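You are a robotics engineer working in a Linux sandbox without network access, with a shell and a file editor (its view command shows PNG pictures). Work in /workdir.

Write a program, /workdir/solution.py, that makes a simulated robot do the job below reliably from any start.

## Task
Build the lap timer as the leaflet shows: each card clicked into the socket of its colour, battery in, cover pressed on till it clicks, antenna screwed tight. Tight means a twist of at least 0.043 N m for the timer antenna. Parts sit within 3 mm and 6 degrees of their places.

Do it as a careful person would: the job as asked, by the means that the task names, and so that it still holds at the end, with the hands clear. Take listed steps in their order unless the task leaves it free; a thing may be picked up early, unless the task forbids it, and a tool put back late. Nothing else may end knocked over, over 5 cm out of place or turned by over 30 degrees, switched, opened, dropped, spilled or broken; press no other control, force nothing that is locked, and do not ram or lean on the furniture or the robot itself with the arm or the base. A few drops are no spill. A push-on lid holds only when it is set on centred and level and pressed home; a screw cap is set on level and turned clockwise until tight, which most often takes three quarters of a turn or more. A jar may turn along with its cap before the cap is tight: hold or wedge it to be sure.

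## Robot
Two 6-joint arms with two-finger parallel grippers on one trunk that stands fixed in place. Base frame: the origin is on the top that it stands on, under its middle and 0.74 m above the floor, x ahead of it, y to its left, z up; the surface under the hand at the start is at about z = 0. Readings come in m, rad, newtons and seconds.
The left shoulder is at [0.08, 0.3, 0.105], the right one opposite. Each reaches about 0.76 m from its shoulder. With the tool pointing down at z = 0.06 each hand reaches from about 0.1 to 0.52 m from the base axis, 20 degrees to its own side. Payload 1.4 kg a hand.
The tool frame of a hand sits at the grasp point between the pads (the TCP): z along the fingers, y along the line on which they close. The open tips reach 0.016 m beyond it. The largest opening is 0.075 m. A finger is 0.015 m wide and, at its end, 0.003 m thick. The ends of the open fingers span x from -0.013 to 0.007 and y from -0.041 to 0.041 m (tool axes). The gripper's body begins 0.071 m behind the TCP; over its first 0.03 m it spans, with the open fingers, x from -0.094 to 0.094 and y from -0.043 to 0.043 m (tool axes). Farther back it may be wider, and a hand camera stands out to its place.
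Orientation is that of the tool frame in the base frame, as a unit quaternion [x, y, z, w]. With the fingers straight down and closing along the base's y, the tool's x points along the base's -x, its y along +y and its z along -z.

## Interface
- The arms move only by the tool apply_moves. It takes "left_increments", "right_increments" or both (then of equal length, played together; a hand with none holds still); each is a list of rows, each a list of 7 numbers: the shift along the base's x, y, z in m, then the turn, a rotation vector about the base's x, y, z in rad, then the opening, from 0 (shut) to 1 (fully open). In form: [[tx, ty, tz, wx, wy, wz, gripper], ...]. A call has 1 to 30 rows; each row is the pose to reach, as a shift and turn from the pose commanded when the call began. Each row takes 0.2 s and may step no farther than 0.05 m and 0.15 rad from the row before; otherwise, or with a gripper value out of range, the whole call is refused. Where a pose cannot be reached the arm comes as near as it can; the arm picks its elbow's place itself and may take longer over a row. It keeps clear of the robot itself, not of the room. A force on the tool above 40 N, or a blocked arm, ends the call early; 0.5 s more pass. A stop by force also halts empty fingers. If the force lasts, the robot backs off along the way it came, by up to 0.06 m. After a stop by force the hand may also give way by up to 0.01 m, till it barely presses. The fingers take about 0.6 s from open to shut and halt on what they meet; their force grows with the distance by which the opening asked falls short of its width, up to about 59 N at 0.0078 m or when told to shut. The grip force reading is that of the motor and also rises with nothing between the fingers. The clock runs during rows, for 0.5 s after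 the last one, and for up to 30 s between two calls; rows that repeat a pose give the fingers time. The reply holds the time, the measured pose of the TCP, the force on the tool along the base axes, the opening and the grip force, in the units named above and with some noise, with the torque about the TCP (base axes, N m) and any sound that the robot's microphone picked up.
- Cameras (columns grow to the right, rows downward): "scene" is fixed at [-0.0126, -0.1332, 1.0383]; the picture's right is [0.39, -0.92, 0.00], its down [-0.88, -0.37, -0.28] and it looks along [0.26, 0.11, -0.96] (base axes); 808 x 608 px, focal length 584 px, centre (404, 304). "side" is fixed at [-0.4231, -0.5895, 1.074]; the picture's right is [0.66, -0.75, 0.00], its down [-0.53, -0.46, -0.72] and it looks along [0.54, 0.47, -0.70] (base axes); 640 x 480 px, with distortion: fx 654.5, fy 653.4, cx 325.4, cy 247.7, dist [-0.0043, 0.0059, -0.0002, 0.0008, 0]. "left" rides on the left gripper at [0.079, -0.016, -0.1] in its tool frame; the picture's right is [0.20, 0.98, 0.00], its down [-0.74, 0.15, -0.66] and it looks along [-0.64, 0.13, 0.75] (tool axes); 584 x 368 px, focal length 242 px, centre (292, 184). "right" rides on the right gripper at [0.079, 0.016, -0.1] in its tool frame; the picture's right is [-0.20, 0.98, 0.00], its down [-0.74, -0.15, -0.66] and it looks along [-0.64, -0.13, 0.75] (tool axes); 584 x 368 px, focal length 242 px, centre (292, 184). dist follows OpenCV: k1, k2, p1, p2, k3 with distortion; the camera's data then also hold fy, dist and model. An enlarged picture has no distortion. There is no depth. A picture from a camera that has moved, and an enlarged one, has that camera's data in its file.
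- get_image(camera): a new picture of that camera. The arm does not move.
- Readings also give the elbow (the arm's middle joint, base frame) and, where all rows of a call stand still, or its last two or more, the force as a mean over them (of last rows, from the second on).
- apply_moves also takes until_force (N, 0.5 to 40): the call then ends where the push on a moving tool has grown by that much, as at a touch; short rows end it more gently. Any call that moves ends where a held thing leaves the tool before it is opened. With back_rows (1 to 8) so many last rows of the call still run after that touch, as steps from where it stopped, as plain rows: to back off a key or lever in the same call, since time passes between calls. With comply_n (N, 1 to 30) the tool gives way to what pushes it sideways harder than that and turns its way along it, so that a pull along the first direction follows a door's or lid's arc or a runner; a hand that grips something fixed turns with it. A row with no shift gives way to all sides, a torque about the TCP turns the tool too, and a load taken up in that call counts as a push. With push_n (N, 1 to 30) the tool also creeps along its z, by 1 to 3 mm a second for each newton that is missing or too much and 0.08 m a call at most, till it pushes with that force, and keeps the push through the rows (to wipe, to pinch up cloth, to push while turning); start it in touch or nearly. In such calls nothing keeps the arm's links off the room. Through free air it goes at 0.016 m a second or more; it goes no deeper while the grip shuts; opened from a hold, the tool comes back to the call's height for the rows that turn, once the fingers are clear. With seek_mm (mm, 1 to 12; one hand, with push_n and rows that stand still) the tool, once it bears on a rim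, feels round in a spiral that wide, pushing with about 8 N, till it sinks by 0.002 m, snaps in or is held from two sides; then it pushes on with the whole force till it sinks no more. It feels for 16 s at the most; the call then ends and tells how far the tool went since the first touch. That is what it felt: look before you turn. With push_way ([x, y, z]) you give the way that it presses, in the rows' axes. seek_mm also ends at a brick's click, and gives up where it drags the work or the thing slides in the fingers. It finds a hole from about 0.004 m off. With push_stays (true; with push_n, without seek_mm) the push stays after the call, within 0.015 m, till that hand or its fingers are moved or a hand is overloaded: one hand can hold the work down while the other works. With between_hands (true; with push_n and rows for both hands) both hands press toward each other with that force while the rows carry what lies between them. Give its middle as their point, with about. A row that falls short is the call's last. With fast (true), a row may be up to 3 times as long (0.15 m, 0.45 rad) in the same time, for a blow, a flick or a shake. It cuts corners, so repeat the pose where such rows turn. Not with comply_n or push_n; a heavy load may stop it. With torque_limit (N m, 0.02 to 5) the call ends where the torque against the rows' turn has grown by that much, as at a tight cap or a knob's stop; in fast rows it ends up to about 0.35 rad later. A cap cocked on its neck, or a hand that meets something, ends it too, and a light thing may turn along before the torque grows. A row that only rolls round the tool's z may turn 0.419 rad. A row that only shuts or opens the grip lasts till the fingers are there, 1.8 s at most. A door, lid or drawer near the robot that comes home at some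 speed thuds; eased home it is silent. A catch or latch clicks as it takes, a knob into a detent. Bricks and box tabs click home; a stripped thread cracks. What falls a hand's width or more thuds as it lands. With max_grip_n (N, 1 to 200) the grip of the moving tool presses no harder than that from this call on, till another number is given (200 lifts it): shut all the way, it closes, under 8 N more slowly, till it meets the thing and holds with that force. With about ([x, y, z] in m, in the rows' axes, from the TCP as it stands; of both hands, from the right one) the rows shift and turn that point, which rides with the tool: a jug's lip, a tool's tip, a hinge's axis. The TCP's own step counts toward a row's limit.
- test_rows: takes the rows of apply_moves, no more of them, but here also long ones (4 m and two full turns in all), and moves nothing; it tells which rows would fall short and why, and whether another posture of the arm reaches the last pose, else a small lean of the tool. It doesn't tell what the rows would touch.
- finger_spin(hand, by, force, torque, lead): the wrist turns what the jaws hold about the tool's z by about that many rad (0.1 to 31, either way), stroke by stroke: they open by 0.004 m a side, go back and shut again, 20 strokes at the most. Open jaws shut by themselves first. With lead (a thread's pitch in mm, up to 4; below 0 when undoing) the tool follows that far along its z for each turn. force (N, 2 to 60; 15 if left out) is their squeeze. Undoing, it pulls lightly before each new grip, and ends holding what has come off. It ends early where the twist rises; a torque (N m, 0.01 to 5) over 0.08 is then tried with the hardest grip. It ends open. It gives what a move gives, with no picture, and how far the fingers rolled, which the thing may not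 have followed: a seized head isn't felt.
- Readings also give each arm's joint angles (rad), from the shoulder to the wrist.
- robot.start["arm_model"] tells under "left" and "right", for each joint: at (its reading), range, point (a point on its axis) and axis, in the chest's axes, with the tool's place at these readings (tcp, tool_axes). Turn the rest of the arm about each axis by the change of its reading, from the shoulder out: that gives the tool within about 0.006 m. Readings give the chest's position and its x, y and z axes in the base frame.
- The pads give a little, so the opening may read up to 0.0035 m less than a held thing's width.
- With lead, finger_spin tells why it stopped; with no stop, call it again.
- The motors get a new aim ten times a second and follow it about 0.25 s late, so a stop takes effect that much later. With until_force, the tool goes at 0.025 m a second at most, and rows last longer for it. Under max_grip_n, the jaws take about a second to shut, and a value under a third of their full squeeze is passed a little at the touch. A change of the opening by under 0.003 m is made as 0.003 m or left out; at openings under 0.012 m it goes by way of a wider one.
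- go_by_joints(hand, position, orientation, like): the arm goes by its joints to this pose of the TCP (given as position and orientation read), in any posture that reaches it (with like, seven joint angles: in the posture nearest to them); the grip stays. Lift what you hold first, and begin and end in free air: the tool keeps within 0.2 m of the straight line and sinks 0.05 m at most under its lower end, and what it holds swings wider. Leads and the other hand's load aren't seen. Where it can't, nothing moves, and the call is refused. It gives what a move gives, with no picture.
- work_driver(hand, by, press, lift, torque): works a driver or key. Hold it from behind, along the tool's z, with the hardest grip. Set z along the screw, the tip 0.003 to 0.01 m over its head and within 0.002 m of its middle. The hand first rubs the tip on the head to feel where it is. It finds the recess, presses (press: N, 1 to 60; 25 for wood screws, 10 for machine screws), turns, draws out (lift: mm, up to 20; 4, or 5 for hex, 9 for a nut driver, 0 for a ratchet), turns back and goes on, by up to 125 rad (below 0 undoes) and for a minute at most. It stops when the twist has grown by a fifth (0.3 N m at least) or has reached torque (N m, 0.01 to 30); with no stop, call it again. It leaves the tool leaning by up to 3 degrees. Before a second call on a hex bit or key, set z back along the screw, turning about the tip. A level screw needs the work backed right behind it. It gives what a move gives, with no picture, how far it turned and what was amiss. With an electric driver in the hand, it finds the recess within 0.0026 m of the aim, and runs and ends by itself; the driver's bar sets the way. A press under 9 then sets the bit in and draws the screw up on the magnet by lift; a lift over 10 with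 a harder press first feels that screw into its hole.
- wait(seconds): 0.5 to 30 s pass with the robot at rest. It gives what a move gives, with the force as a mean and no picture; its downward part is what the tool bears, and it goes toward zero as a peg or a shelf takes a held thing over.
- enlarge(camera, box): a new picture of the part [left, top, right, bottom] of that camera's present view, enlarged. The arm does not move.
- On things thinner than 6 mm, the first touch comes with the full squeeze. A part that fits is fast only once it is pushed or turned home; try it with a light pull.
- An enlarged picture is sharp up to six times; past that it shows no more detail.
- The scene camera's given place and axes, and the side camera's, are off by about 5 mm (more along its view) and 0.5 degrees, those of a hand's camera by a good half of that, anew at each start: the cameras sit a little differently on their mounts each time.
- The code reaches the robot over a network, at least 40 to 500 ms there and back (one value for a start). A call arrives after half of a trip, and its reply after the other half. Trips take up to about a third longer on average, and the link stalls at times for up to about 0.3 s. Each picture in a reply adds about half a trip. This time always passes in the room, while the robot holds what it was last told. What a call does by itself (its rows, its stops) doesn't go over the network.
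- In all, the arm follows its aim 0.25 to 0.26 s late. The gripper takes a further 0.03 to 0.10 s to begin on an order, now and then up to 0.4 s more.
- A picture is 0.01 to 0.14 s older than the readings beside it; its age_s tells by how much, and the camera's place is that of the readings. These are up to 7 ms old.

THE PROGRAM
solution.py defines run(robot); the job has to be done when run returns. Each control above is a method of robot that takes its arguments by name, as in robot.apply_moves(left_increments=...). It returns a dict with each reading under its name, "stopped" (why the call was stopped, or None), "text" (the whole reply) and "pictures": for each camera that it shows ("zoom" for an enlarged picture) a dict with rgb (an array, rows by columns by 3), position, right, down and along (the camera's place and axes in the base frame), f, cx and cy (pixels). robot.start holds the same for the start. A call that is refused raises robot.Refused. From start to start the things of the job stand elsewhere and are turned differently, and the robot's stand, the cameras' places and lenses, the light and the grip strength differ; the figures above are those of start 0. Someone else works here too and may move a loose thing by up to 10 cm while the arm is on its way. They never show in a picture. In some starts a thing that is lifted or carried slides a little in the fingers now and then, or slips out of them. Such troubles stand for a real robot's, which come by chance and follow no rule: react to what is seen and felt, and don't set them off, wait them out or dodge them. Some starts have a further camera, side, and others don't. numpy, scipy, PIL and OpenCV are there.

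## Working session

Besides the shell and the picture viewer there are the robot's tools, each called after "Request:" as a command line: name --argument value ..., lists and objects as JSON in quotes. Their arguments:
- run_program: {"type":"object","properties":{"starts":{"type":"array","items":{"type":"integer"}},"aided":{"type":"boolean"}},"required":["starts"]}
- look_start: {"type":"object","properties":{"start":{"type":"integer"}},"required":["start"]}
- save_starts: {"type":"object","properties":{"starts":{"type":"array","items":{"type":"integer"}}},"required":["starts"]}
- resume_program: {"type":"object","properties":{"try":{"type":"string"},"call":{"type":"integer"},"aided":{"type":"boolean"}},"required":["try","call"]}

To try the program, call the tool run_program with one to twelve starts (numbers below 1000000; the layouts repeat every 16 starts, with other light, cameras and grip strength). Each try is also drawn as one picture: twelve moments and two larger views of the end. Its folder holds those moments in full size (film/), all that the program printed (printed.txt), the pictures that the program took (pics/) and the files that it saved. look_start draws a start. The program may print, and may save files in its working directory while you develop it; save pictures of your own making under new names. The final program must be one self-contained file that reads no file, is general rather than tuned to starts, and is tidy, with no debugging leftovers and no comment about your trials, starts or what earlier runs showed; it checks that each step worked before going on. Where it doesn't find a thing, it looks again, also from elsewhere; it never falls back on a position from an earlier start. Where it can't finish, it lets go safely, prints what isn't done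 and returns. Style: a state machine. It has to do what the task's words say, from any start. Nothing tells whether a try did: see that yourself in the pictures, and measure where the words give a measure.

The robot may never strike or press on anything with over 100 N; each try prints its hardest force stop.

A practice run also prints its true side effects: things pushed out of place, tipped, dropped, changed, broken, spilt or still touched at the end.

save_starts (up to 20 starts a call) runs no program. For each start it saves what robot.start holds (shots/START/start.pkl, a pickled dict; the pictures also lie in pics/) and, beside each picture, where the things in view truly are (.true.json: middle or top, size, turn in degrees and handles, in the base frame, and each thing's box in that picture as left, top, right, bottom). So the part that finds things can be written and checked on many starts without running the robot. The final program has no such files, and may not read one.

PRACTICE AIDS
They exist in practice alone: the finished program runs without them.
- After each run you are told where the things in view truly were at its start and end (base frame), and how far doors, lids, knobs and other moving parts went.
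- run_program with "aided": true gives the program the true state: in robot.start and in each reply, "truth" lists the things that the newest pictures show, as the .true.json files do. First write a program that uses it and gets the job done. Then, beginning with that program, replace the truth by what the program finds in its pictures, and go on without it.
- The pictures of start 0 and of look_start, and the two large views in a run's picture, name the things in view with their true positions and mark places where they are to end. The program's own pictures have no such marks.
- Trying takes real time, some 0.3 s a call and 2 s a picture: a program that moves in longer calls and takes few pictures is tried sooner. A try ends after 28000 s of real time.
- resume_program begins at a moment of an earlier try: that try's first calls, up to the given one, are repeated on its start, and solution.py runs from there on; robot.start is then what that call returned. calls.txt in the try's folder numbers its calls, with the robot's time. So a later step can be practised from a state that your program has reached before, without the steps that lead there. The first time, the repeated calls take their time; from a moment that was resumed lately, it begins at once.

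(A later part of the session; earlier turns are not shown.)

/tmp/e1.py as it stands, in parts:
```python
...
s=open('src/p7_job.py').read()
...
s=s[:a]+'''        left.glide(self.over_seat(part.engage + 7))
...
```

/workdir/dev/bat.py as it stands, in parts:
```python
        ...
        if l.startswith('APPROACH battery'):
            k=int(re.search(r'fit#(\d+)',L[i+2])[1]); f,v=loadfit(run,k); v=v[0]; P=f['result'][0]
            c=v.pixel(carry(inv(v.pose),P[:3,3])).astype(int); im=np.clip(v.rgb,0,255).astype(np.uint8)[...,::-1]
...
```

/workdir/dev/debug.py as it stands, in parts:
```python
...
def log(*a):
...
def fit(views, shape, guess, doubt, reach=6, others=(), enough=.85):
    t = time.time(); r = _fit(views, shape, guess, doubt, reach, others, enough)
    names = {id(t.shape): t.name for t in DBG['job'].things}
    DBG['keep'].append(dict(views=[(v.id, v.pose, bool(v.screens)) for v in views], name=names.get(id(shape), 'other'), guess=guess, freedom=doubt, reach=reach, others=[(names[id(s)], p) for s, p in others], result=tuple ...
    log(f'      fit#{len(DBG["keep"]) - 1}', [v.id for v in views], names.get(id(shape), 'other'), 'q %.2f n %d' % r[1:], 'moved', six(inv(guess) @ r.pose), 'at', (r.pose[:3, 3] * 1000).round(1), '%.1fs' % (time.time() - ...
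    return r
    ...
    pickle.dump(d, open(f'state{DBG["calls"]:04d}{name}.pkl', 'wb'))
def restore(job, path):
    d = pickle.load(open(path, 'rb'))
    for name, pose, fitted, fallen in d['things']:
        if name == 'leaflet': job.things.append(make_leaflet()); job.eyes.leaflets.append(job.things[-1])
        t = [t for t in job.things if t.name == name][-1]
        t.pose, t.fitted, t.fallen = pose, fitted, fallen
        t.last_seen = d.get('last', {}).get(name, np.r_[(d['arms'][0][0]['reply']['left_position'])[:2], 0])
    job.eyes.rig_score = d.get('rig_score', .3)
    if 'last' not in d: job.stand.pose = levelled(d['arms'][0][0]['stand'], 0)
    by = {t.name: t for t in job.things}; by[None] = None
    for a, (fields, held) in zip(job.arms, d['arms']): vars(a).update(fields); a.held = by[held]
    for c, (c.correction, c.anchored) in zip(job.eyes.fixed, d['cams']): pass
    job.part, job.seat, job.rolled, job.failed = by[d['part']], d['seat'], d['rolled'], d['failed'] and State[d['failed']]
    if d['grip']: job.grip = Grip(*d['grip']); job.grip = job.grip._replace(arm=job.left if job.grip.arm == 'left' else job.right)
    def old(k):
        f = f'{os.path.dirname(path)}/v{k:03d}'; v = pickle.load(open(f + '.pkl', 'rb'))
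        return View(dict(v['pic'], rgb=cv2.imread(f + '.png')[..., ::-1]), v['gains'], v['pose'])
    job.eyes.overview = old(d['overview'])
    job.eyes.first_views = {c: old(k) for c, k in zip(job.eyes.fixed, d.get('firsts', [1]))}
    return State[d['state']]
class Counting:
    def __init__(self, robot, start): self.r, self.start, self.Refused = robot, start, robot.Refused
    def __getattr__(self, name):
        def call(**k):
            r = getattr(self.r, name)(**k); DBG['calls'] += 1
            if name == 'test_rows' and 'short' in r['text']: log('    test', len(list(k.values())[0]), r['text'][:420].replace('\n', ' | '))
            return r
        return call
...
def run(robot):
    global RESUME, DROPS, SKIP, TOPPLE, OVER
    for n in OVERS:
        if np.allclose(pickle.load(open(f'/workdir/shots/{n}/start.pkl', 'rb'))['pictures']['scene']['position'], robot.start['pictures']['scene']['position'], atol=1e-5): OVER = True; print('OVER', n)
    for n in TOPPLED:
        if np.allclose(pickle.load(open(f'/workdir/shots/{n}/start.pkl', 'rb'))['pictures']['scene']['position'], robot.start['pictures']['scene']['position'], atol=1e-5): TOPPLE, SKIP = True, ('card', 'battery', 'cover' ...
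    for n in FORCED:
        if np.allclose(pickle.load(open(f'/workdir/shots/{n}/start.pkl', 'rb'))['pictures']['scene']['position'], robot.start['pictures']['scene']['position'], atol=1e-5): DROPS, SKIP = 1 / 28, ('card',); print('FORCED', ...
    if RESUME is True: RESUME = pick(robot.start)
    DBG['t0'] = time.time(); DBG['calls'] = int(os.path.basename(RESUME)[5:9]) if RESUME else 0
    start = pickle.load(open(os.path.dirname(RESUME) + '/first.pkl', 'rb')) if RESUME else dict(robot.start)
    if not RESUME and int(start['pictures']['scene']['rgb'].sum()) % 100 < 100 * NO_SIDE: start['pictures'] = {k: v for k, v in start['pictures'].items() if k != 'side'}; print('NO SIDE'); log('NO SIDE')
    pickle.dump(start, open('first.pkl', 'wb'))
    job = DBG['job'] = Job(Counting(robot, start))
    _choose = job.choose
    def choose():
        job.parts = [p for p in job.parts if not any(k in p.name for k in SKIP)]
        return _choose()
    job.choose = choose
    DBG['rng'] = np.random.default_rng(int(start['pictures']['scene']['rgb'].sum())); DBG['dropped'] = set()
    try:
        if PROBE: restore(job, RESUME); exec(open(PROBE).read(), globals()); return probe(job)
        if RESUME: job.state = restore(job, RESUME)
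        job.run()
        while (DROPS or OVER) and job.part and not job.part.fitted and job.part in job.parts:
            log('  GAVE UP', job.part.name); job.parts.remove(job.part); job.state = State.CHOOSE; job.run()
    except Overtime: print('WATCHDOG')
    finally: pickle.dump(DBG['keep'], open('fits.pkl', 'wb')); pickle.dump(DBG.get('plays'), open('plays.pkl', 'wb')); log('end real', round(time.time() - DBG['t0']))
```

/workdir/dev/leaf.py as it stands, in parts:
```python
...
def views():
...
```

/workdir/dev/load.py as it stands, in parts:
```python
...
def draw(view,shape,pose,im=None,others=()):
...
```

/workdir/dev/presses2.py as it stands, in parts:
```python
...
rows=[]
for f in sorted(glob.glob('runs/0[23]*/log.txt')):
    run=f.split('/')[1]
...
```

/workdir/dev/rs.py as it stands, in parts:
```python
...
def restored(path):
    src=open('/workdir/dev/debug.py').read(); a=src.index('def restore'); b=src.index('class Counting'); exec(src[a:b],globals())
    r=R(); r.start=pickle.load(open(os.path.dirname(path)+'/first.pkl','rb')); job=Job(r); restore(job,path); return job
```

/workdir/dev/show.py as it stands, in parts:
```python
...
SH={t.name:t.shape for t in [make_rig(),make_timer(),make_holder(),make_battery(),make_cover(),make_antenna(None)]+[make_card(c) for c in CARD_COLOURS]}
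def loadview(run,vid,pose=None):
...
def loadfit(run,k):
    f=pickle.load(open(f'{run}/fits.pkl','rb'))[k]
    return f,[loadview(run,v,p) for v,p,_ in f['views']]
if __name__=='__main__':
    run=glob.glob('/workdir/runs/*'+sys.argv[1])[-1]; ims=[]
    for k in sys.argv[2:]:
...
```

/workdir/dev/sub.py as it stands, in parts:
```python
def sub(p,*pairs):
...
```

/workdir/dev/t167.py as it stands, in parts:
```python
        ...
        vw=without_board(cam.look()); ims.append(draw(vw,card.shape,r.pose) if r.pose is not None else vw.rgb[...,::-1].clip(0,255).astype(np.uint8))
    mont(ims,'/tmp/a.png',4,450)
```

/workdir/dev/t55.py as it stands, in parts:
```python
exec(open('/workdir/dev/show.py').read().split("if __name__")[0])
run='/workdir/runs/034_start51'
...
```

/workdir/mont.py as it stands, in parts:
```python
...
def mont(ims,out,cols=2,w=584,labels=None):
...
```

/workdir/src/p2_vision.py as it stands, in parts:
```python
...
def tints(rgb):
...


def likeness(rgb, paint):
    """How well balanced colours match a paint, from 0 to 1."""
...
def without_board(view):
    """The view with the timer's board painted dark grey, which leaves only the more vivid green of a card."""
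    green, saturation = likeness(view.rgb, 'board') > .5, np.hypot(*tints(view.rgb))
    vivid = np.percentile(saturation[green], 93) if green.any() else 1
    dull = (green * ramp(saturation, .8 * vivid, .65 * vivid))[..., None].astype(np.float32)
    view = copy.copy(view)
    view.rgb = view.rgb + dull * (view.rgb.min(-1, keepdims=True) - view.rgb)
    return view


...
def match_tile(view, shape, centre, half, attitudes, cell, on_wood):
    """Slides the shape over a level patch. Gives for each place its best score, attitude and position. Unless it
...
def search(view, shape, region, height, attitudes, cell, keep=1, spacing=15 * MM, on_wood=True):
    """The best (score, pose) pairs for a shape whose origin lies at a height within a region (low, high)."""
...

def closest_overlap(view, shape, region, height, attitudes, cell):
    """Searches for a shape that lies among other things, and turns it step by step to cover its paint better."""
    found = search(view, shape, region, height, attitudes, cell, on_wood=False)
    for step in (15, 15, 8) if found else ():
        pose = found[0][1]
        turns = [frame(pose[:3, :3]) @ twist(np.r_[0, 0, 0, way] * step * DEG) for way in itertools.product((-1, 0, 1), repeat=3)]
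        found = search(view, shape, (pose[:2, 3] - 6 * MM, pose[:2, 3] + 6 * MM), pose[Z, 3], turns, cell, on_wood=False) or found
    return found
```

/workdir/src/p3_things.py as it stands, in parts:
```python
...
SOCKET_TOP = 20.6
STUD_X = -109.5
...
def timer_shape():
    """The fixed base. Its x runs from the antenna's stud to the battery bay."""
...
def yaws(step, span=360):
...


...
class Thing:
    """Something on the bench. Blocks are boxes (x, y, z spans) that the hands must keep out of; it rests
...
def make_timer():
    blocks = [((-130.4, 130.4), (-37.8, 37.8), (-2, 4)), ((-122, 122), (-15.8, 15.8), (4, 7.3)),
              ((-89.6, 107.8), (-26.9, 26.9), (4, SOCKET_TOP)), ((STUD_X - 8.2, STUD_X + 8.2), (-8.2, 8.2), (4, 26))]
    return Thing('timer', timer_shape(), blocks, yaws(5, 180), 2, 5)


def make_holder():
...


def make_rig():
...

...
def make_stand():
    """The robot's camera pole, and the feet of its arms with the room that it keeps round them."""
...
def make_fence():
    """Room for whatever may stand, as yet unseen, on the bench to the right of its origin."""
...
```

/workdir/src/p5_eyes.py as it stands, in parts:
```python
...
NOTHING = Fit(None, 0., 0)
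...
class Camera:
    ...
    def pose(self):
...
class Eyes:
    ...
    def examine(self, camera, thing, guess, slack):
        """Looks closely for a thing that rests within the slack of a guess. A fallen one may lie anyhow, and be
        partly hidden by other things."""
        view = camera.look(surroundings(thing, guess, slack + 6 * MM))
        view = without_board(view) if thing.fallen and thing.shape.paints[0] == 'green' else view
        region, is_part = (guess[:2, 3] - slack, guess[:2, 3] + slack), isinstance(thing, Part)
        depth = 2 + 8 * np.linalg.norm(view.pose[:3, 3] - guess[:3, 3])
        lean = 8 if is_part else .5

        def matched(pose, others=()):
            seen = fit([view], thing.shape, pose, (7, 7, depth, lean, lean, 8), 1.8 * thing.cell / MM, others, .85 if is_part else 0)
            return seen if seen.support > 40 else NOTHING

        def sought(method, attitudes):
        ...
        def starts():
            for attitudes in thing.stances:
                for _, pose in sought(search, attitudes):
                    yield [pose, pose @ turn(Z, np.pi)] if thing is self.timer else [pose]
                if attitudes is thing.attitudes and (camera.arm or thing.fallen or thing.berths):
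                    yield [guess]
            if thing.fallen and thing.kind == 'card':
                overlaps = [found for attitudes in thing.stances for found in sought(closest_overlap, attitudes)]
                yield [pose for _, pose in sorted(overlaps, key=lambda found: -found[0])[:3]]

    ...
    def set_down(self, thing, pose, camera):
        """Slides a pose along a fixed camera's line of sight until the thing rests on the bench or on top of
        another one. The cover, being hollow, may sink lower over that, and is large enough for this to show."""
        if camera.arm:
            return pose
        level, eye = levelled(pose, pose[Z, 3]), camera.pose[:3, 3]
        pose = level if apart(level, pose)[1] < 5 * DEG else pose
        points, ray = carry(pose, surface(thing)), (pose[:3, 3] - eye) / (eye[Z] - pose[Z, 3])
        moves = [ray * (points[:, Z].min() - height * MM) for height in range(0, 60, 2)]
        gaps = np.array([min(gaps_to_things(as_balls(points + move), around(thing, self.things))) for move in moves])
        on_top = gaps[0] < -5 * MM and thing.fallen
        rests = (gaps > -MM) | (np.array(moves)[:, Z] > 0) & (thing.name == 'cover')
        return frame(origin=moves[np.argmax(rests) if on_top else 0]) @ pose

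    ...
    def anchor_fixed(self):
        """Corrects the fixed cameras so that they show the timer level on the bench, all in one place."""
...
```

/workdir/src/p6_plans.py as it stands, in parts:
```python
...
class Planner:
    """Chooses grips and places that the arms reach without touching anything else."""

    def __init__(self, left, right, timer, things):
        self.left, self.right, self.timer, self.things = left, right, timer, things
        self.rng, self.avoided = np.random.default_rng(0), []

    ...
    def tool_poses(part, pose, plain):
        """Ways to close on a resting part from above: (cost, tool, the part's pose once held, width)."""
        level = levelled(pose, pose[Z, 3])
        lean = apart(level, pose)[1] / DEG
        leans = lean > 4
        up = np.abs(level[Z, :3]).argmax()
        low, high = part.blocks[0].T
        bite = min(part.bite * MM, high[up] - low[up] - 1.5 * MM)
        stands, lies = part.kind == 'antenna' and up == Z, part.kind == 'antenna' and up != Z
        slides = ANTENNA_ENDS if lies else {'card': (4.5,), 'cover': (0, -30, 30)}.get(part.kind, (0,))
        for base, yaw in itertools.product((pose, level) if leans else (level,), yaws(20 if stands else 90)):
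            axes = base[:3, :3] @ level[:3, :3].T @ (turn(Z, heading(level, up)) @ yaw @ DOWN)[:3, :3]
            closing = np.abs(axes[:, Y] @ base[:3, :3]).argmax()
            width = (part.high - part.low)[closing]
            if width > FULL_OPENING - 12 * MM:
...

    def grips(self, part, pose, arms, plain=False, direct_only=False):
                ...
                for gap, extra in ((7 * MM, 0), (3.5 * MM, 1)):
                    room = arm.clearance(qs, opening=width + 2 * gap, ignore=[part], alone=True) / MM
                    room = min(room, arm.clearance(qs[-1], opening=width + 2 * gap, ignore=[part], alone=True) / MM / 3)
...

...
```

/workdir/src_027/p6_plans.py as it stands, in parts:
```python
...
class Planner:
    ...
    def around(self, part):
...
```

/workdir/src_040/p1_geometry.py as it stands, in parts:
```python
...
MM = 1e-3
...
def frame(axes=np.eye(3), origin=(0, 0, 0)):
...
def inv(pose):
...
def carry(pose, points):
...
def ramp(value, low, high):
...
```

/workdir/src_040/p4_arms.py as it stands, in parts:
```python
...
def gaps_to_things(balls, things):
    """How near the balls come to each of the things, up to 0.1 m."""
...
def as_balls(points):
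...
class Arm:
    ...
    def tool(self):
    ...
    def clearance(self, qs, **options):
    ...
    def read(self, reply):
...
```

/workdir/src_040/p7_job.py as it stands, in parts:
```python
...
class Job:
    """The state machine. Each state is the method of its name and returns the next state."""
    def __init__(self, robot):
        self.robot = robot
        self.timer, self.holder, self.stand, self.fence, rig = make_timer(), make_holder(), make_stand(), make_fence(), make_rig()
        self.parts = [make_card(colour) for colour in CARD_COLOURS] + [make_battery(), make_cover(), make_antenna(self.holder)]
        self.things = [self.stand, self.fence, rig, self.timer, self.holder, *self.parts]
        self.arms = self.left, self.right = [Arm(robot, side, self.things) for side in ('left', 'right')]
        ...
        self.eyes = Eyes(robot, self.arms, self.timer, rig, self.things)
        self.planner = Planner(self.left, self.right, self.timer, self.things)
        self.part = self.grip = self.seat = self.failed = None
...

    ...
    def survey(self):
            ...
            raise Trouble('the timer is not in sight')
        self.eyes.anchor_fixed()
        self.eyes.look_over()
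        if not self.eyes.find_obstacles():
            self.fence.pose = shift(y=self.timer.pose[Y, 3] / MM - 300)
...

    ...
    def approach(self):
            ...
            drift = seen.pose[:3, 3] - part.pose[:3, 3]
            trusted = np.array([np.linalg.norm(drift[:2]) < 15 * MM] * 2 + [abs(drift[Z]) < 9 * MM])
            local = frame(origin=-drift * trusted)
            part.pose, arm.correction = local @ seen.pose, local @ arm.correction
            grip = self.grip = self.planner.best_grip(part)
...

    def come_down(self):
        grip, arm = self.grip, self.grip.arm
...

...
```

```bash
cd /workdir; cat > dev/best.py <<'E'
# usage: best.py run:fromcall:tocall ... : the best fit of each view while a fallen part is sought
__name__='x'
exec(open('/workdir/dev/show.py').read())
ims=[]
for arg in sys.argv[1:]:
    name,a,b=arg.split(':'); run=glob.glob('/workdir/runs/*'+name)[-1]; fits=pickle.load(open(run+'/fits.pkl','rb')); call=0; groups={}
    for l in open(run+'/log.txt'):
        m=re.search(r'^(\w+) .*call=(\d+)',l)
        if m: call=int(m[2]); st=m[1]
        m=re.search(r'fit#(\d+)',l)
        if m and int(a)<=call<=int(b) and fits[int(m[1])]['name']!='timer': groups.setdefault((fits[int(m[1])]['views'][0][0],st,call),[]).append(int(m[1]))
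    for (v,st,call),ks in groups.items():
        k=max(ks,key=lambda k:fits[k]['result'][1]*fits[k]['result'][2]**.25*(fits[k]['result'][2]>40)); f,views=loadfit(run,k); p,q,n=f['result']
        im=cv2.resize(draw(views[0],SH[f['name']],p),(584,400)); cv2.putText(im,f'{name[-2:]} {st[:4]}{call} v{v} q{q:.2f} z{p[2,3]*1000:.0f}',(4,26),0,.9,(0,255,255),2); ims.append(im)
        print(name,st,call,'v',v,'fit',k,'q %.2f n %d'%(q,n),p[:3,3],p[Z,:3].round(2),'guess z %.3f'%f['guess'][2,3],len(ks))
mont(ims,'/tmp/a.png',5,380)
E
OMP_NUM_THREADS=1 python3 dev/best.py 042_start3:110:134 042_start3:252:261 042_start10:330:370 042_start11:322:345 042_start5:508:520 042_start9:198:205
```

```text
042_start3 FIND 110 v 50 fit 46 q 0.96 n 150 [0.2414 0.2242 0.0238] [-0.53 -0.05  0.85] guess z 0.013 6
042_start3 APPROACH 113 v 51 fit 48 q 0.98 n 153 [0.241  0.2249 0.0272] [-0.53 -0.06  0.84] guess z 0.035 2
042_start3 FIND 125 v 53 fit 57 q 0.54 n 85 [0.2398 0.2235 0.0185] [-0.31  0.76 -0.57] guess z 0.013 12
042_start3 FIND 125 v 54 fit 69 q 0.95 n 148 [0.2412 0.2239 0.0219] [-0.52 -0.12  0.85] guess z 0.013 11
042_start3 APPROACH 129 v 55 fit 73 q 1.00 n 138 [0.2413 0.2243 0.0266] [-0.53 -0.07  0.85] guess z 0.036 2
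042_start3 GRASP 134 v 56 fit 74 q 0.21 n 24 [0.2431 0.2242 0.0696] [-0.06 -0.    1.  ] guess z 0.065 1
042_start3 FIND 252 v 84 fit 113 q 0.81 n 112 [0.2415 0.2068 0.0264] [-1.    0.02  0.01] guess z 0.021 12
042_start3 APPROACH 255 v 85 fit 125 q 0.79 n 120 [0.2451 0.211  0.0232] [-0.37 -0.    0.93] guess z 0.023 12
042_start3 FIND 258 v 87 fit 137 q 0.81 n 112 [0.2415 0.2068 0.0266] [-1.    0.02  0.01] guess z 0.021 12
042_start3 APPROACH 261 v 88 fit 138 q 0.92 n 143 [0.2458 0.2114 0.0233] [-0.38  0.    0.93] guess z 0.021 1
042_start10 FIND 330 v 111 fit 115 q 0.60 n 93 [0.1952 0.0617 0.0168] [ 0.95  0.31 -0.05] guess z 0.013 8
042_start10 FIND 330 v 112 fit 121 q 0.60 n 94 [0.1954 0.0619 0.016 ] [ 0.95  0.3  -0.03] guess z 0.013 6
042_start10 FIND 330 v 113 fit 126 q 0.47 n 73 [0.1881 0.0684 0.0049] [ 0.97 -0.17  0.15] guess z 0.013 5
042_start10 APPROACH 335 v 114 fit 139 q 0.62 n 96 [0.19   0.0544 0.0381] [-0.15 -0.36  0.92] guess z 0.040 12
042_start10 APPROACH 335 v 115 fit 149 q 0.68 n 104 [0.1866 0.0554 0.0441] [ 0.42 -0.53  0.74] guess z 0.040 12
042_start10 APPROACH 335 v 116 fit 165 q 0.50 n 73 [0.1885 0.054  0.0388] [-0.84  0.52  0.13] guess z 0.039 12
042_start10 FIND 344 v 118 fit 169 q 0.60 n 93 [0.1956 0.062  0.0155] [ 0.95  0.31 -0.04] guess z 0.013 7
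042_start10 FIND 344 v 119 fit 176 q 0.63 n 76 [0.1975 0.0609 0.0108] [0.94 0.3  0.15] guess z 0.013 7
042_start10 FIND 344 v 120 fit 187 q 0.67 n 78 [0.1897 0.0514 0.0399] [-0.09  0.98  0.16] guess z 0.039 8
042_start10 APPROACH 349 v 121 fit 195 q 0.53 n 82 [0.1823 0.0602 0.0419] [ 0.58 -0.63  0.51] guess z 0.039 12
042_start10 APPROACH 349 v 122 fit 210 q 0.45 n 70 [0.1743 0.0319 0.0419] [ 0.71 -0.33  0.62] guess z 0.039 12
042_start10 FIND 356 v 124 fit 215 q 0.60 n 94 [0.1955 0.0619 0.0159] [ 0.95  0.31 -0.04] guess z 0.013 7
042_start10 FIND 356 v 125 fit 219 q 0.62 n 97 [0.1961 0.0702 0.0059] [0.14 0.18 0.97] guess z 0.005 7
042_start10 FIND 356 v 126 fit 229 q 0.56 n 87 [0.1956 0.0621 0.0157] [ 0.95  0.32 -0.05] guess z 0.013 7
042_start10 APPROACH 361 v 127 fit 237 q 0.70 n 109 [0.1915 0.0632 0.025 ] [-0.02 -0.41  0.91] guess z 0.032 12
042_start11 FIND 322 v 103 fit 98 q 0.88 n 103 [0.2554 0.0732 0.0114] [-0.86  0.49 -0.11] guess z 0.013 7
042_start11 APPROACH 325 v 104 fit 110 q 0.60 n 72 [0.2544 0.0706 0.0154] [-0.99  0.14  0.07] guess z 0.018 12
042_start11 APPROACH 325 v 105 fit 117 q 0.91 n 89 [0.2482 0.0709 0.0246] [-0.88  0.47 -0.07] guess z 0.024 7
042_start11 GRASP 332 v 106 fit 118 q 0.57 n 35 [0.2526 0.0709 0.0615] [-1.   -0.02 -0.  ] guess z 0.063 1
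042_start11 ALIGN 338 v 107 fit 119 q 0.23 n 15 [0.1922 0.1586 0.081 ] [-1.  0.  0.] guess z 0.083 1
042_start11 ALIGN 338 v 108 fit 122 q 0.24 n 46 [0.1948 0.1588 0.0498] [-1.   -0.04  0.01] guess z 0.050 5
042_start5 FIND 508 v 145 fit 156 q 0.87 n 114 [0.1526 0.0514 0.0128] [ 0.99 -0.04 -0.17] guess z 0.013 4
042_start9 FIND 198 v 74 fit 64 q 0.94 n 146 [ 0.0791  0.1725 -0.0013] [-0.07 -0.02  1.  ] guess z 0.005 1
042_start9 APPROACH 201 v 75 fit 70 q 0.53 n 72 [0.0691 0.1754 0.0342] [0.4  0.09 0.91] guess z 0.033 12
```

View /tmp/a.png

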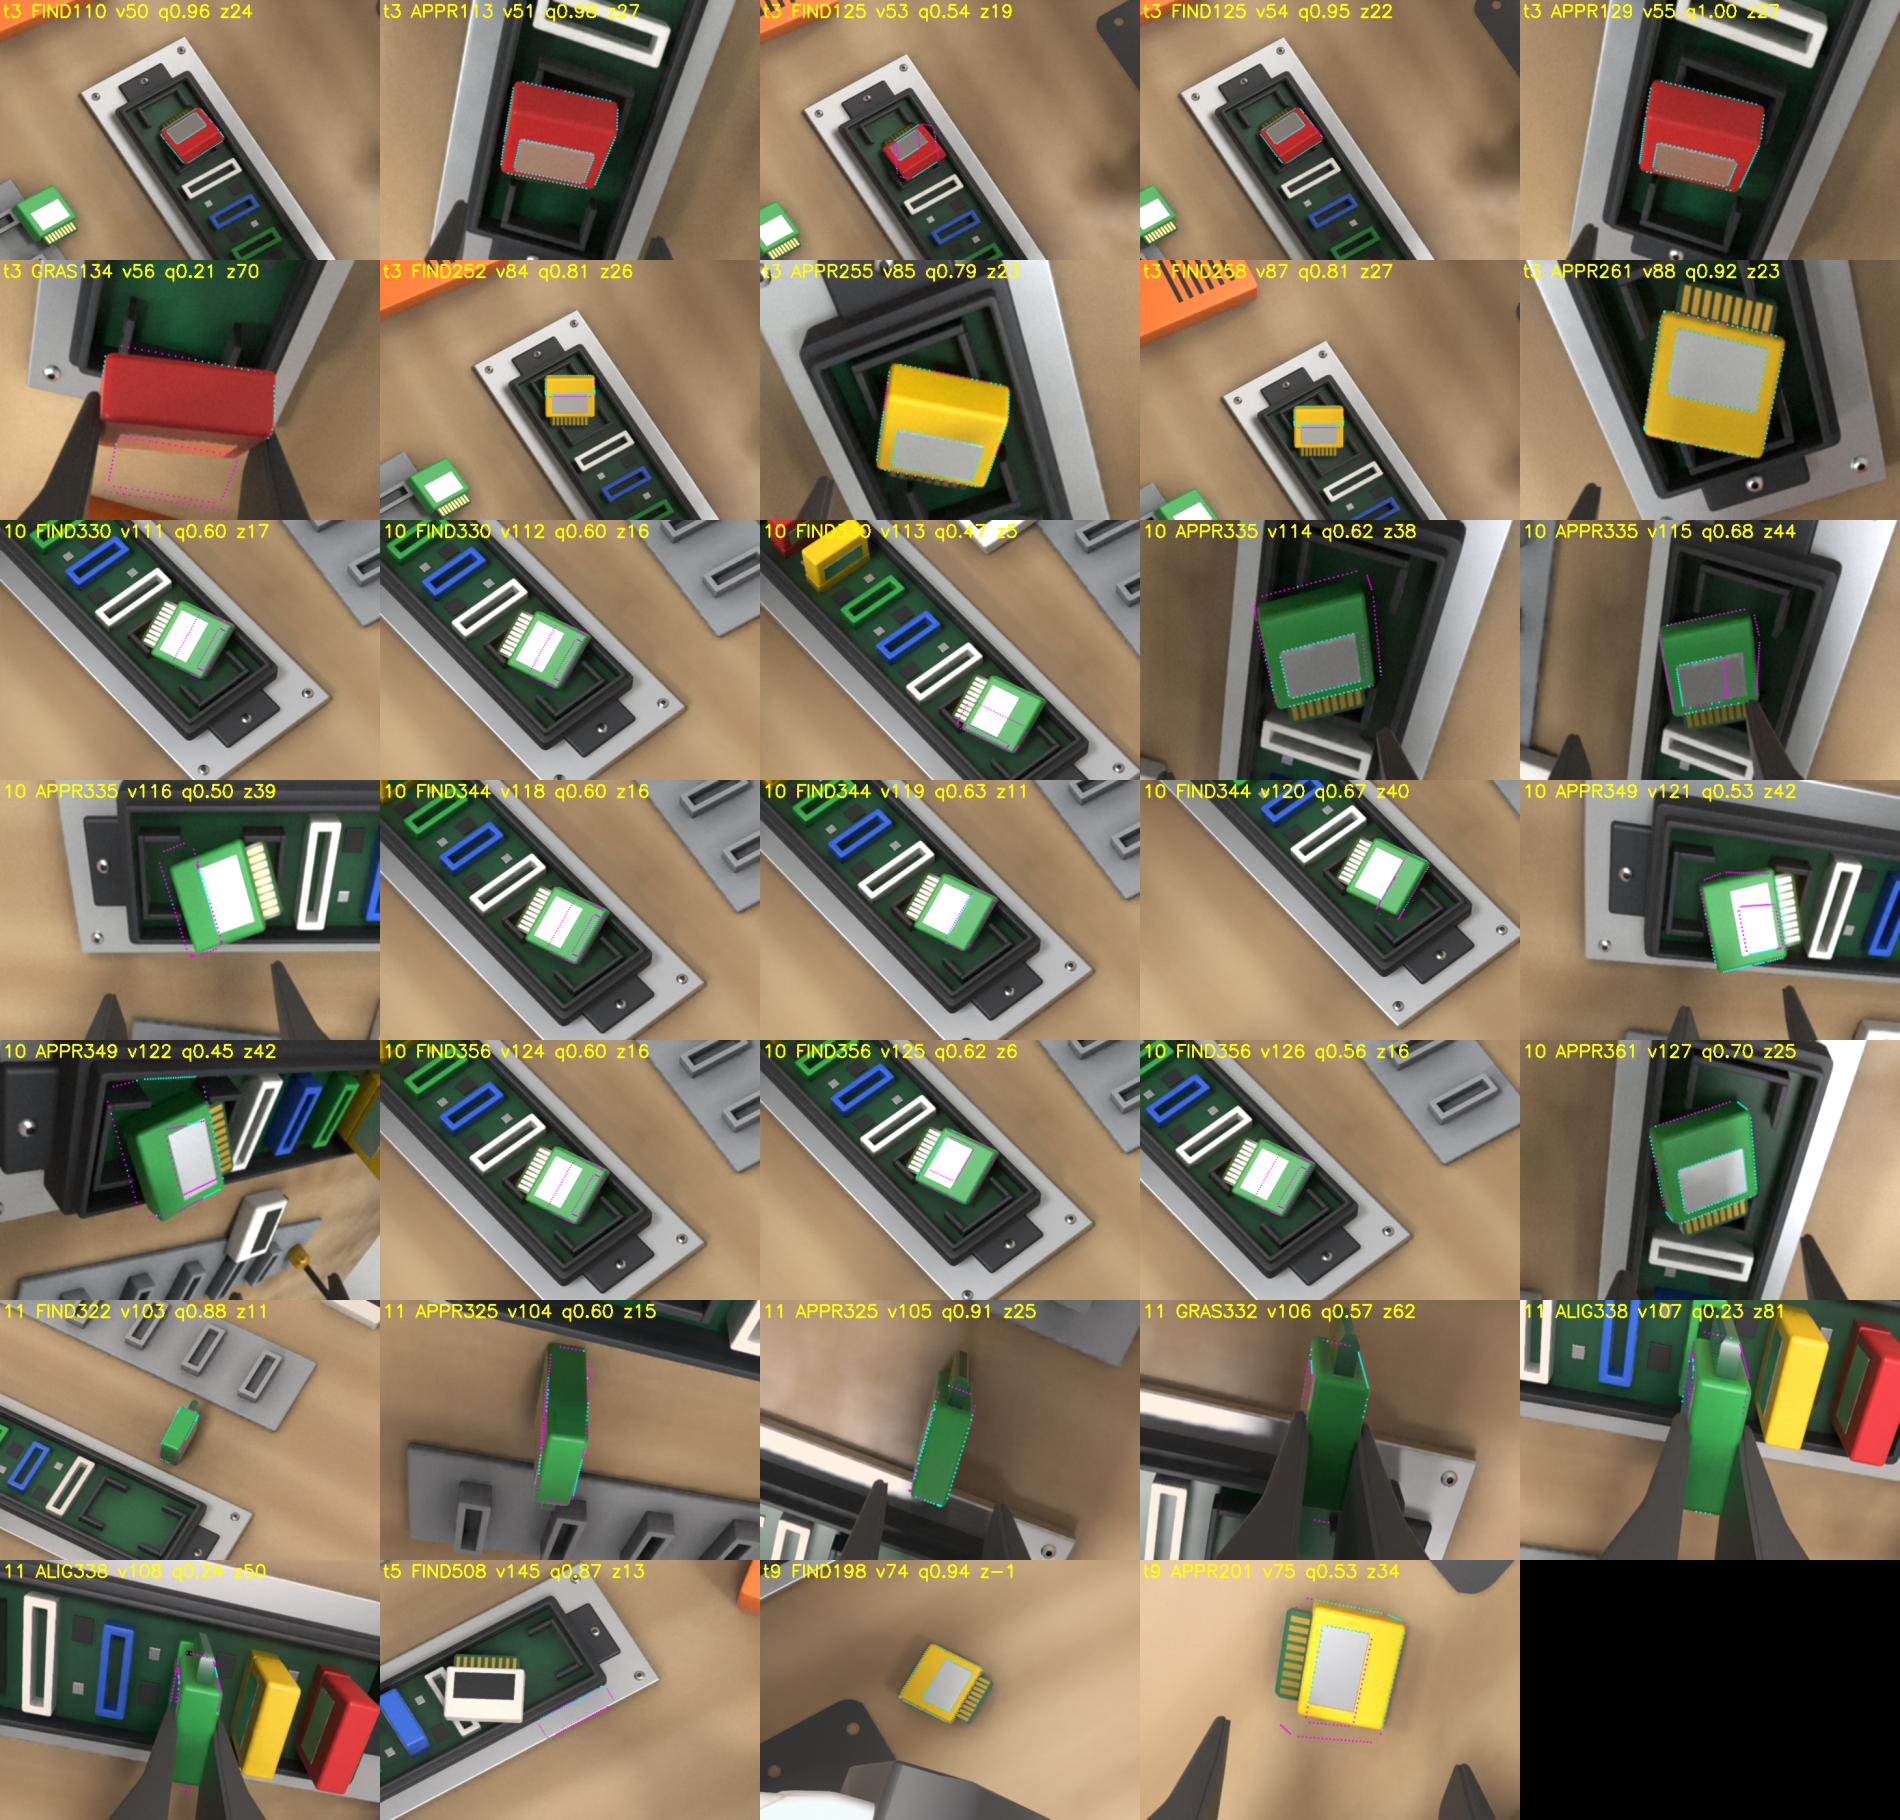

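```bash
cd /workdir; python3 - <<'E'
exec(open('dev/sub.py').read())
sub('src/p2_vision.py',
('''    """The view with the timer's board painted dark grey, which leaves only the more vivid green of a card."""
    green, saturation = likeness(view.rgb, 'board') > .5, np.hypot(*tints(view.rgb))
    vivid = np.percentile(saturation[green], 93) if green.any() else 1
    dull = (green * ramp(saturation, .8 * vivid, .65 * vivid))[..., None].astype(np.float32)
    view = copy.copy(view)
    view.rgb = view.rgb + dull * (view.rgb.min(-1, keepdims=True) - view.rgb)
    return view
''','''    """The view with the timer's board painted grey. A green card is brighter than the board, or more vivid."""
    green, view = likeness(view.rgb, 'board') > .5, copy.copy(view)
    if green.any():
        dull = np.prod([ramp(value / np.percentile(value[green], 93), .8, .65) for value in (view.rgb[..., 1], np.hypot(*tints(view.rgb)))], 0)
        view.rgb = view.rgb + (green * dull)[..., None].astype(np.float32) * (view.rgb.min(-1, keepdims=True) - view.rgb)
    return view
'''),
('''def closest_overlap(''','''def overlap(view, shape, pose, cell):
    """How well a shape in a pose covers its paint, and no more than that, from 0 to 1."""
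    tile = match_tile(view, shape, pose[:3, 3], np.full(2, cell), [frame(pose[:3, :3])], cell, on_wood=False)
    return tile[0].max() if tile else 0


def closest_overlap('''))
sub('src/p3_things.py',
('''              ((-89.6, 107.8), (-26.9, 26.9), (4, SOCKET_TOP)), ((STUD_X - 8.2, STUD_X + 8.2), (-8.2, 8.2), (4, 26))]
    return Thing('timer', timer_shape(), blocks, yaws(5, 180), 2, 5)
''','''              ((-89.6, 42.5), (-26.9, 26.9), (4, SOCKET_TOP)), ((STUD_X - 8.2, STUD_X + 8.2), (-8.2, 8.2), (4, 26)),
              ((42.5, 107.8), (-26.9, 26.9), (4, 11)), ((103.1, 107.8), (-26.9, 26.9), (4, SOCKET_TOP)),
              ((50.2, 64.2), (-14.6, 14.6), (4, 19.7)), ((87.1, 101.1), (-14.6, 14.6), (4, 19.7))]
    blocks += [((42.5, 107.8), y, (4, SOCKET_TOP)) for y in ((-26.9, -22.1), (22.1, 26.9))]
    return Thing('timer', timer_shape(), blocks, yaws(5, 180), 2, 5)


def make_bay():
    """The hollow of the timer round the battery. Only fingers that fetch something from it may enter it."""
    return Thing('bay', None, [((20, 107.8), (-26.9, 26.9), (4, SOCKET_TOP))])
'''))
sub('src/p5_eyes.py',
('''        view = without_board(view) if thing.fallen and thing.shape.paints[0] == 'green' else view
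''','''        astray = thing.fallen and thing.kind == 'card'
        view = without_board(view) if astray and thing.shape.paints[0] == 'green' else view
'''),
('''            return seen if seen.support > 40 else NOTHING
''','''            if astray:  # seen edge on, a card would match any strip of its colour
                seen = seen._replace(quality=seen.quality * min(overlap(view, thing.shape, seen.pose, thing.cell / 2) / .78, 1))
            return seen if seen.support > 40 else NOTHING
'''),
("if thing.fallen and thing.kind == 'card':","if astray:"),
('''        gaps = np.array([min(gaps_to_things(as_balls(points + move), around(thing, self.things))) for move in moves])
''','''        supports = [other for other in around(thing, self.things) if other.shape or other.name == 'bay']
        gaps = np.array([min(gaps_to_things(as_balls(points + move), supports), default=0) for move in moves])
'''))
sub('src/p6_plans.py',
('''    def __init__(self, left, right, timer, things):
        self.left, self.right, self.timer, self.things = left, right, timer, things
''','''    def __init__(self, left, right, timer, bay, things):
        self.left, self.right, self.timer, self.bay, self.things = left, right, timer, bay, things
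'''),
("{'card': (4.5,), 'cover'","{'card': (4.5, -7) if leans else (4.5,), 'cover'"),
("room = arm.clearance(qs, opening=width + 2 * gap, ignore=[part], alone=True) / MM","room = arm.clearance(qs, opening=width + 2 * gap, ignore=[part, self.bay], alone=True) / MM"))
sub('src/p7_job.py',
('''        self.timer, self.holder, self.stand, self.fence, rig = make_timer(), make_holder(), make_stand(), make_fence(), make_rig()
''','''        self.timer, self.bay, self.holder = make_timer(), make_bay(), make_holder()
        self.stand, self.fence, rig = make_stand(), make_fence(), make_rig()
'''),
("rig, self.timer, self.holder, *self.parts]","rig, self.timer, self.bay, self.holder, *self.parts]"),
("Planner(self.left, self.right, self.timer, self.things)","Planner(self.left, self.right, self.timer, self.bay, self.things)"),
('''        self.eyes.anchor_fixed()
''','''        self.eyes.anchor_fixed()
        self.bay.pose = self.timer.pose
'''),
('''            trusted = np.array([np.linalg.norm(drift[:2]) < 15 * MM] * 2 + [abs(drift[Z]) < 9 * MM])
            local = frame(origin=-drift * trusted)
''','''            trusted = np.array([np.linalg.norm(drift[:2]) < 15 * MM] * 2 + [abs(drift[Z]) < 9 * MM])
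            local = frame(origin=-drift * trusted * (not self.lies_on_timer(part)))
'''),
('''    def come_down(self):''','''    def lies_on_timer(self, part):
        """If so, the hands, which are calibrated there, see better how deep it lies than the fixed cameras do."""
        x, y, _ = carry(inv(self.timer.pose), part.pose[:3, 3]) / MM
        return -90 < x < 108 and abs(y) < 27

    def come_down(self):'''))
sub('dev/debug.py',("    job.eyes.rig_score = d.get(","    job.bay.pose = job.timer.pose\n    job.eyes.rig_score = d.get("))
E
cat > dev/tex.py <<'E'
# replays examine on saved views: run:state:view:fit(for the guess)
__name__='x'
exec(open('/workdir/dev/show.py').read()); import os
src=open('/workdir/dev/debug.py').read(); exec(src[src.index('def restore'):src.index('class Counting')])
class R:
    class Refused(Exception): pass
    def test_rows(s,**k): return dict(text='')
    def apply_moves(s,**k): raise SystemError
def restored(path):
    r=R(); r.start=pickle.load(open(os.path.dirname(path)+'/first.pkl','rb')); job=Job(r); restore(job,path); return job
class Cam:
    def __init__(s,view,arm): s.view,s.arm,s.pose=view,arm,view.pose
    def look(s,points=None): return s.view
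def replay(name,call,v,guess=None):
    run=glob.glob('/workdir/runs/*'+name)[-1]; job=restored(sorted(glob.glob(f'{run}/state{call:04d}[FA]*'))[0]); part=job.part; part.fallen=True
    view=loadview(run,v); hand=view.pose[Z,3]<.6
    if guess is None:
        if hand: guess=part.pose
        else:
            ray=view.pose[:3,:3]@np.r_[(view.size/2-view.centre)/view.focal,1]; guess=frame(origin=view.pose[:3,3]+ray*(.01-view.pose[2,3])/ray[2])
    t=time.time(); r=job.eyes.examine(Cam(view,job.left if hand else None),part,guess,(15 if hand else 12)*MM)
    print(name,call,v,'q %.2f n %d'%r[1:],r.pose is not None and (r.pose[:3,3],r.pose[Z,:3].round(2)),'%.1fs'%(time.time()-t),flush=True)
    vw=without_board(view) if 'green' in part.name else view
    im=cv2.resize(draw(vw,part.shape,r.pose if r.pose is not None else guess),(584,400)); cv2.putText(im,f'{name[-2:]} v{v} q{r.quality:.2f}',(4,26),0,.9,(0,255,255),2)
    return job,r,im
def plans(job,pose):
    job.part.pose=pose
    for a in job.arms: a.correction=a.stand
    gs=sorted(job.planner.grips(job.part,pose,job.arms),key=lambda g:-g.score); print('   grips',len(gs))
    for g in gs[:2]: print('     ',g.arm.side,round(g.score,1),g.direct,g.width,g.opening,g.tool[:3,3],g.tool[:3,Z].round(2),g.in_hand[:3,3])
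E
cat > /tmp/g.py <<'E'
exec(open('/workdir/dev/tex.py').read())
sets={'a':[('042_start3',252,84),('042_start3',255,85),('042_start3',113,51),('042_start5',508,145),('042_start9',198,74),('042_start11',322,103)],
'b':[('042_start10',330,111),('042_start10',356,125),('042_start10',335,114),('042_start10',361,127),('042_start11',325,104),('042_start5',423,None)][:-1]}
ims=[]
for c in sets[sys.argv[1]]:
    job,r,im=replay(*c); ims.append(im)
    if r.pose is not None: plans(job,r.pose)
mont(ims,f'/tmp/{sys.argv[1]}.png',6,320)
E
export OMP_NUM_THREADS=1; python3 /tmp/g.py a > /tmp/a.txt 2>&1 & python3 /tmp/g.py b > /tmp/b.txt 2>&1; wait; cat /tmp/a.txt /tmp/b.txt; python3 -c "
from PIL import Image
a,b=Image.open('/tmp/a.png'),Image.open('/tmp/b.png'); c=Image.new('RGB',(max(a.width,b.width),a.height+b.height)); c.paste(a,(0,0)); c.paste(b,(0,a.height)); c.save('/tmp/c.png')"
```

```text
042_start3 252 84 q 0.66 n 134 (array([0.2456, 0.2133, 0.0322]), array([-0.37, -0.  ,  0.93])) 8.3s
   grips 178
      left 5.8 False 0.03 0.044 [0.245  0.2123 0.0455] [-0.19 -0.32 -0.93] [-0.006  0.     0.012]
      left 5.8 False 0.03 0.044 [0.244  0.2107 0.0463] [-0.19 -0.32 -0.93] [ 0.008 -0.     0.012]
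042_start3 255 85 q 0.74 n 120 (array([0.2451, 0.211 , 0.0232]), array([-0.37, -0.  ,  0.93])) 12.5s
   grips 112
      left 1.5 False 0.03 0.044 [0.2438 0.2088 0.043 ] [ 0.02  0.03 -1.  ] [-0.0018 -0.      0.0199]
      left 1.5 False 0.03 0.044 [0.2427 0.2071 0.0429] [ 0.02  0.03 -1.  ] [0.0038 0.     0.0199]
042_start3 113 51 q 0.96 n 153 (array([0.241 , 0.2249, 0.0272]), array([-0.53, -0.06,  0.84])) 0.8s
   grips 241
      left 4.4 False 0.03 0.044 [0.2419 0.2274 0.0444] [-0.06 -0.04 -1.  ] [-0.0019  0.      0.0172]
      left 4.4 False 0.03 0.044 [0.2418 0.2294 0.0443] [-0.06 -0.04 -1.  ] [0.0039 0.     0.0172]
042_start5 508 145 q 0.59 n 114 (array([0.1513, 0.0532, 0.0214]), array([-0.99, -0.03,  0.17])) 11.7s
   grips 328
      left 9.8 True 0.011 0.025 [0.1479 0.0529 0.0412] [ 0.17 -0.03 -0.99] [0.001 0.    0.02 ]
      left 9.7 True 0.011 0.025 [0.1479 0.0529 0.0412] [ 0.17 -0.03 -0.99] [0.001 0.    0.02 ]
042_start9 198 74 q 0.82 n 146 (array([0.0781, 0.1725, 0.0055]), array([0., 0., 1.])) 7.8s
   grips 0
042_start11 322 103 q 0.85 n 83 (array([0.2513, 0.0716, 0.0242]), array([-0.86,  0.49, -0.12])) 4.9s
   grips 352
      left 9.9 True 0.011 0.025 [0.2424 0.0689 0.0419] [ 0.49  0.14 -0.86] [0.001 0.    0.02 ]
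      left 9.8 True 0.011 0.025 [0.2424 0.0689 0.0419] [ 0.49  0.14 -0.86] [0.001 0.    0.02 ]
042_start10 330 111 q 0.83 n 134 (array([0.1906, 0.0635, 0.0295]), array([ 0.1 , -0.05,  0.99])) 0.2s
   grips 419
      right 8.4 True 0.03 0.044 [0.1884 0.067  0.044 ] [ 0.    0.11 -0.99] [0.0055 0.     0.014 ]
      right 7.7 True 0.03 0.044 [0.1884 0.0672 0.042 ] [ 0.    0.11 -0.99] [ 0.0055 -0.      0.012 ]
042_start10 356 125 q 0.94 n 156 (array([0.1894, 0.0624, 0.0326]), array([ 0.1 , -0.26,  0.96])) 0.3s
   grips 324
      right 8.7 True 0.03 0.044 [0.1916 0.0569 0.0446] [-0.  0. -1.] [-0.006  0.     0.012]
      right 8.7 True 0.03 0.044 [0.1873 0.0675 0.0446] [-0.  0. -1.] [ 0.0055 -0.      0.012 ]
042_start10 335 114 q 0.64 n 104 (array([0.1904, 0.0556, 0.0363]), array([-0.13, -0.38,  0.91])) 11.0s
   grips 289
      right 8.3 True 0.03 0.044 [0.1923 0.0499 0.0483] [-0. -0. -1.] [-0.006  0.     0.012]
      right 8.3 True 0.03 0.044 [0.1887 0.0608 0.0483] [-0. -0. -1.] [0.0055 0.     0.012 ]
042_start10 361 127 q 0.81 n 136 (array([0.1913, 0.0636, 0.0239]), array([-0.02, -0.38,  0.92])) 3.1s
   grips 154
      right 2.5 True 0.03 0.044 [0.1933 0.058  0.0399] [-0.  0. -1.] [-0.006 -0.     0.016]
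      right 2.4 True 0.03 0.044 [0.1894 0.0688 0.0399] [-0.  0. -1.] [ 0.0055 -0.      0.016 ]
042_start11 325 104 q 0.58 n 57 (array([0.2496, 0.069 , 0.0203]), array([-0.35,  0.93, -0.12])) 11.5s
   grips 258
      right 5.4 False 0.011 0.025 [0.2612 0.0682 0.0399] [-0.17  0.1  -0.98] [0.0082 0.     0.0212]
      right 5.3 False 0.011 0.025 [0.2506 0.0662 0.0439] [-0.17  0.1  -0.98] [-0.0031  0.      0.0236]
```

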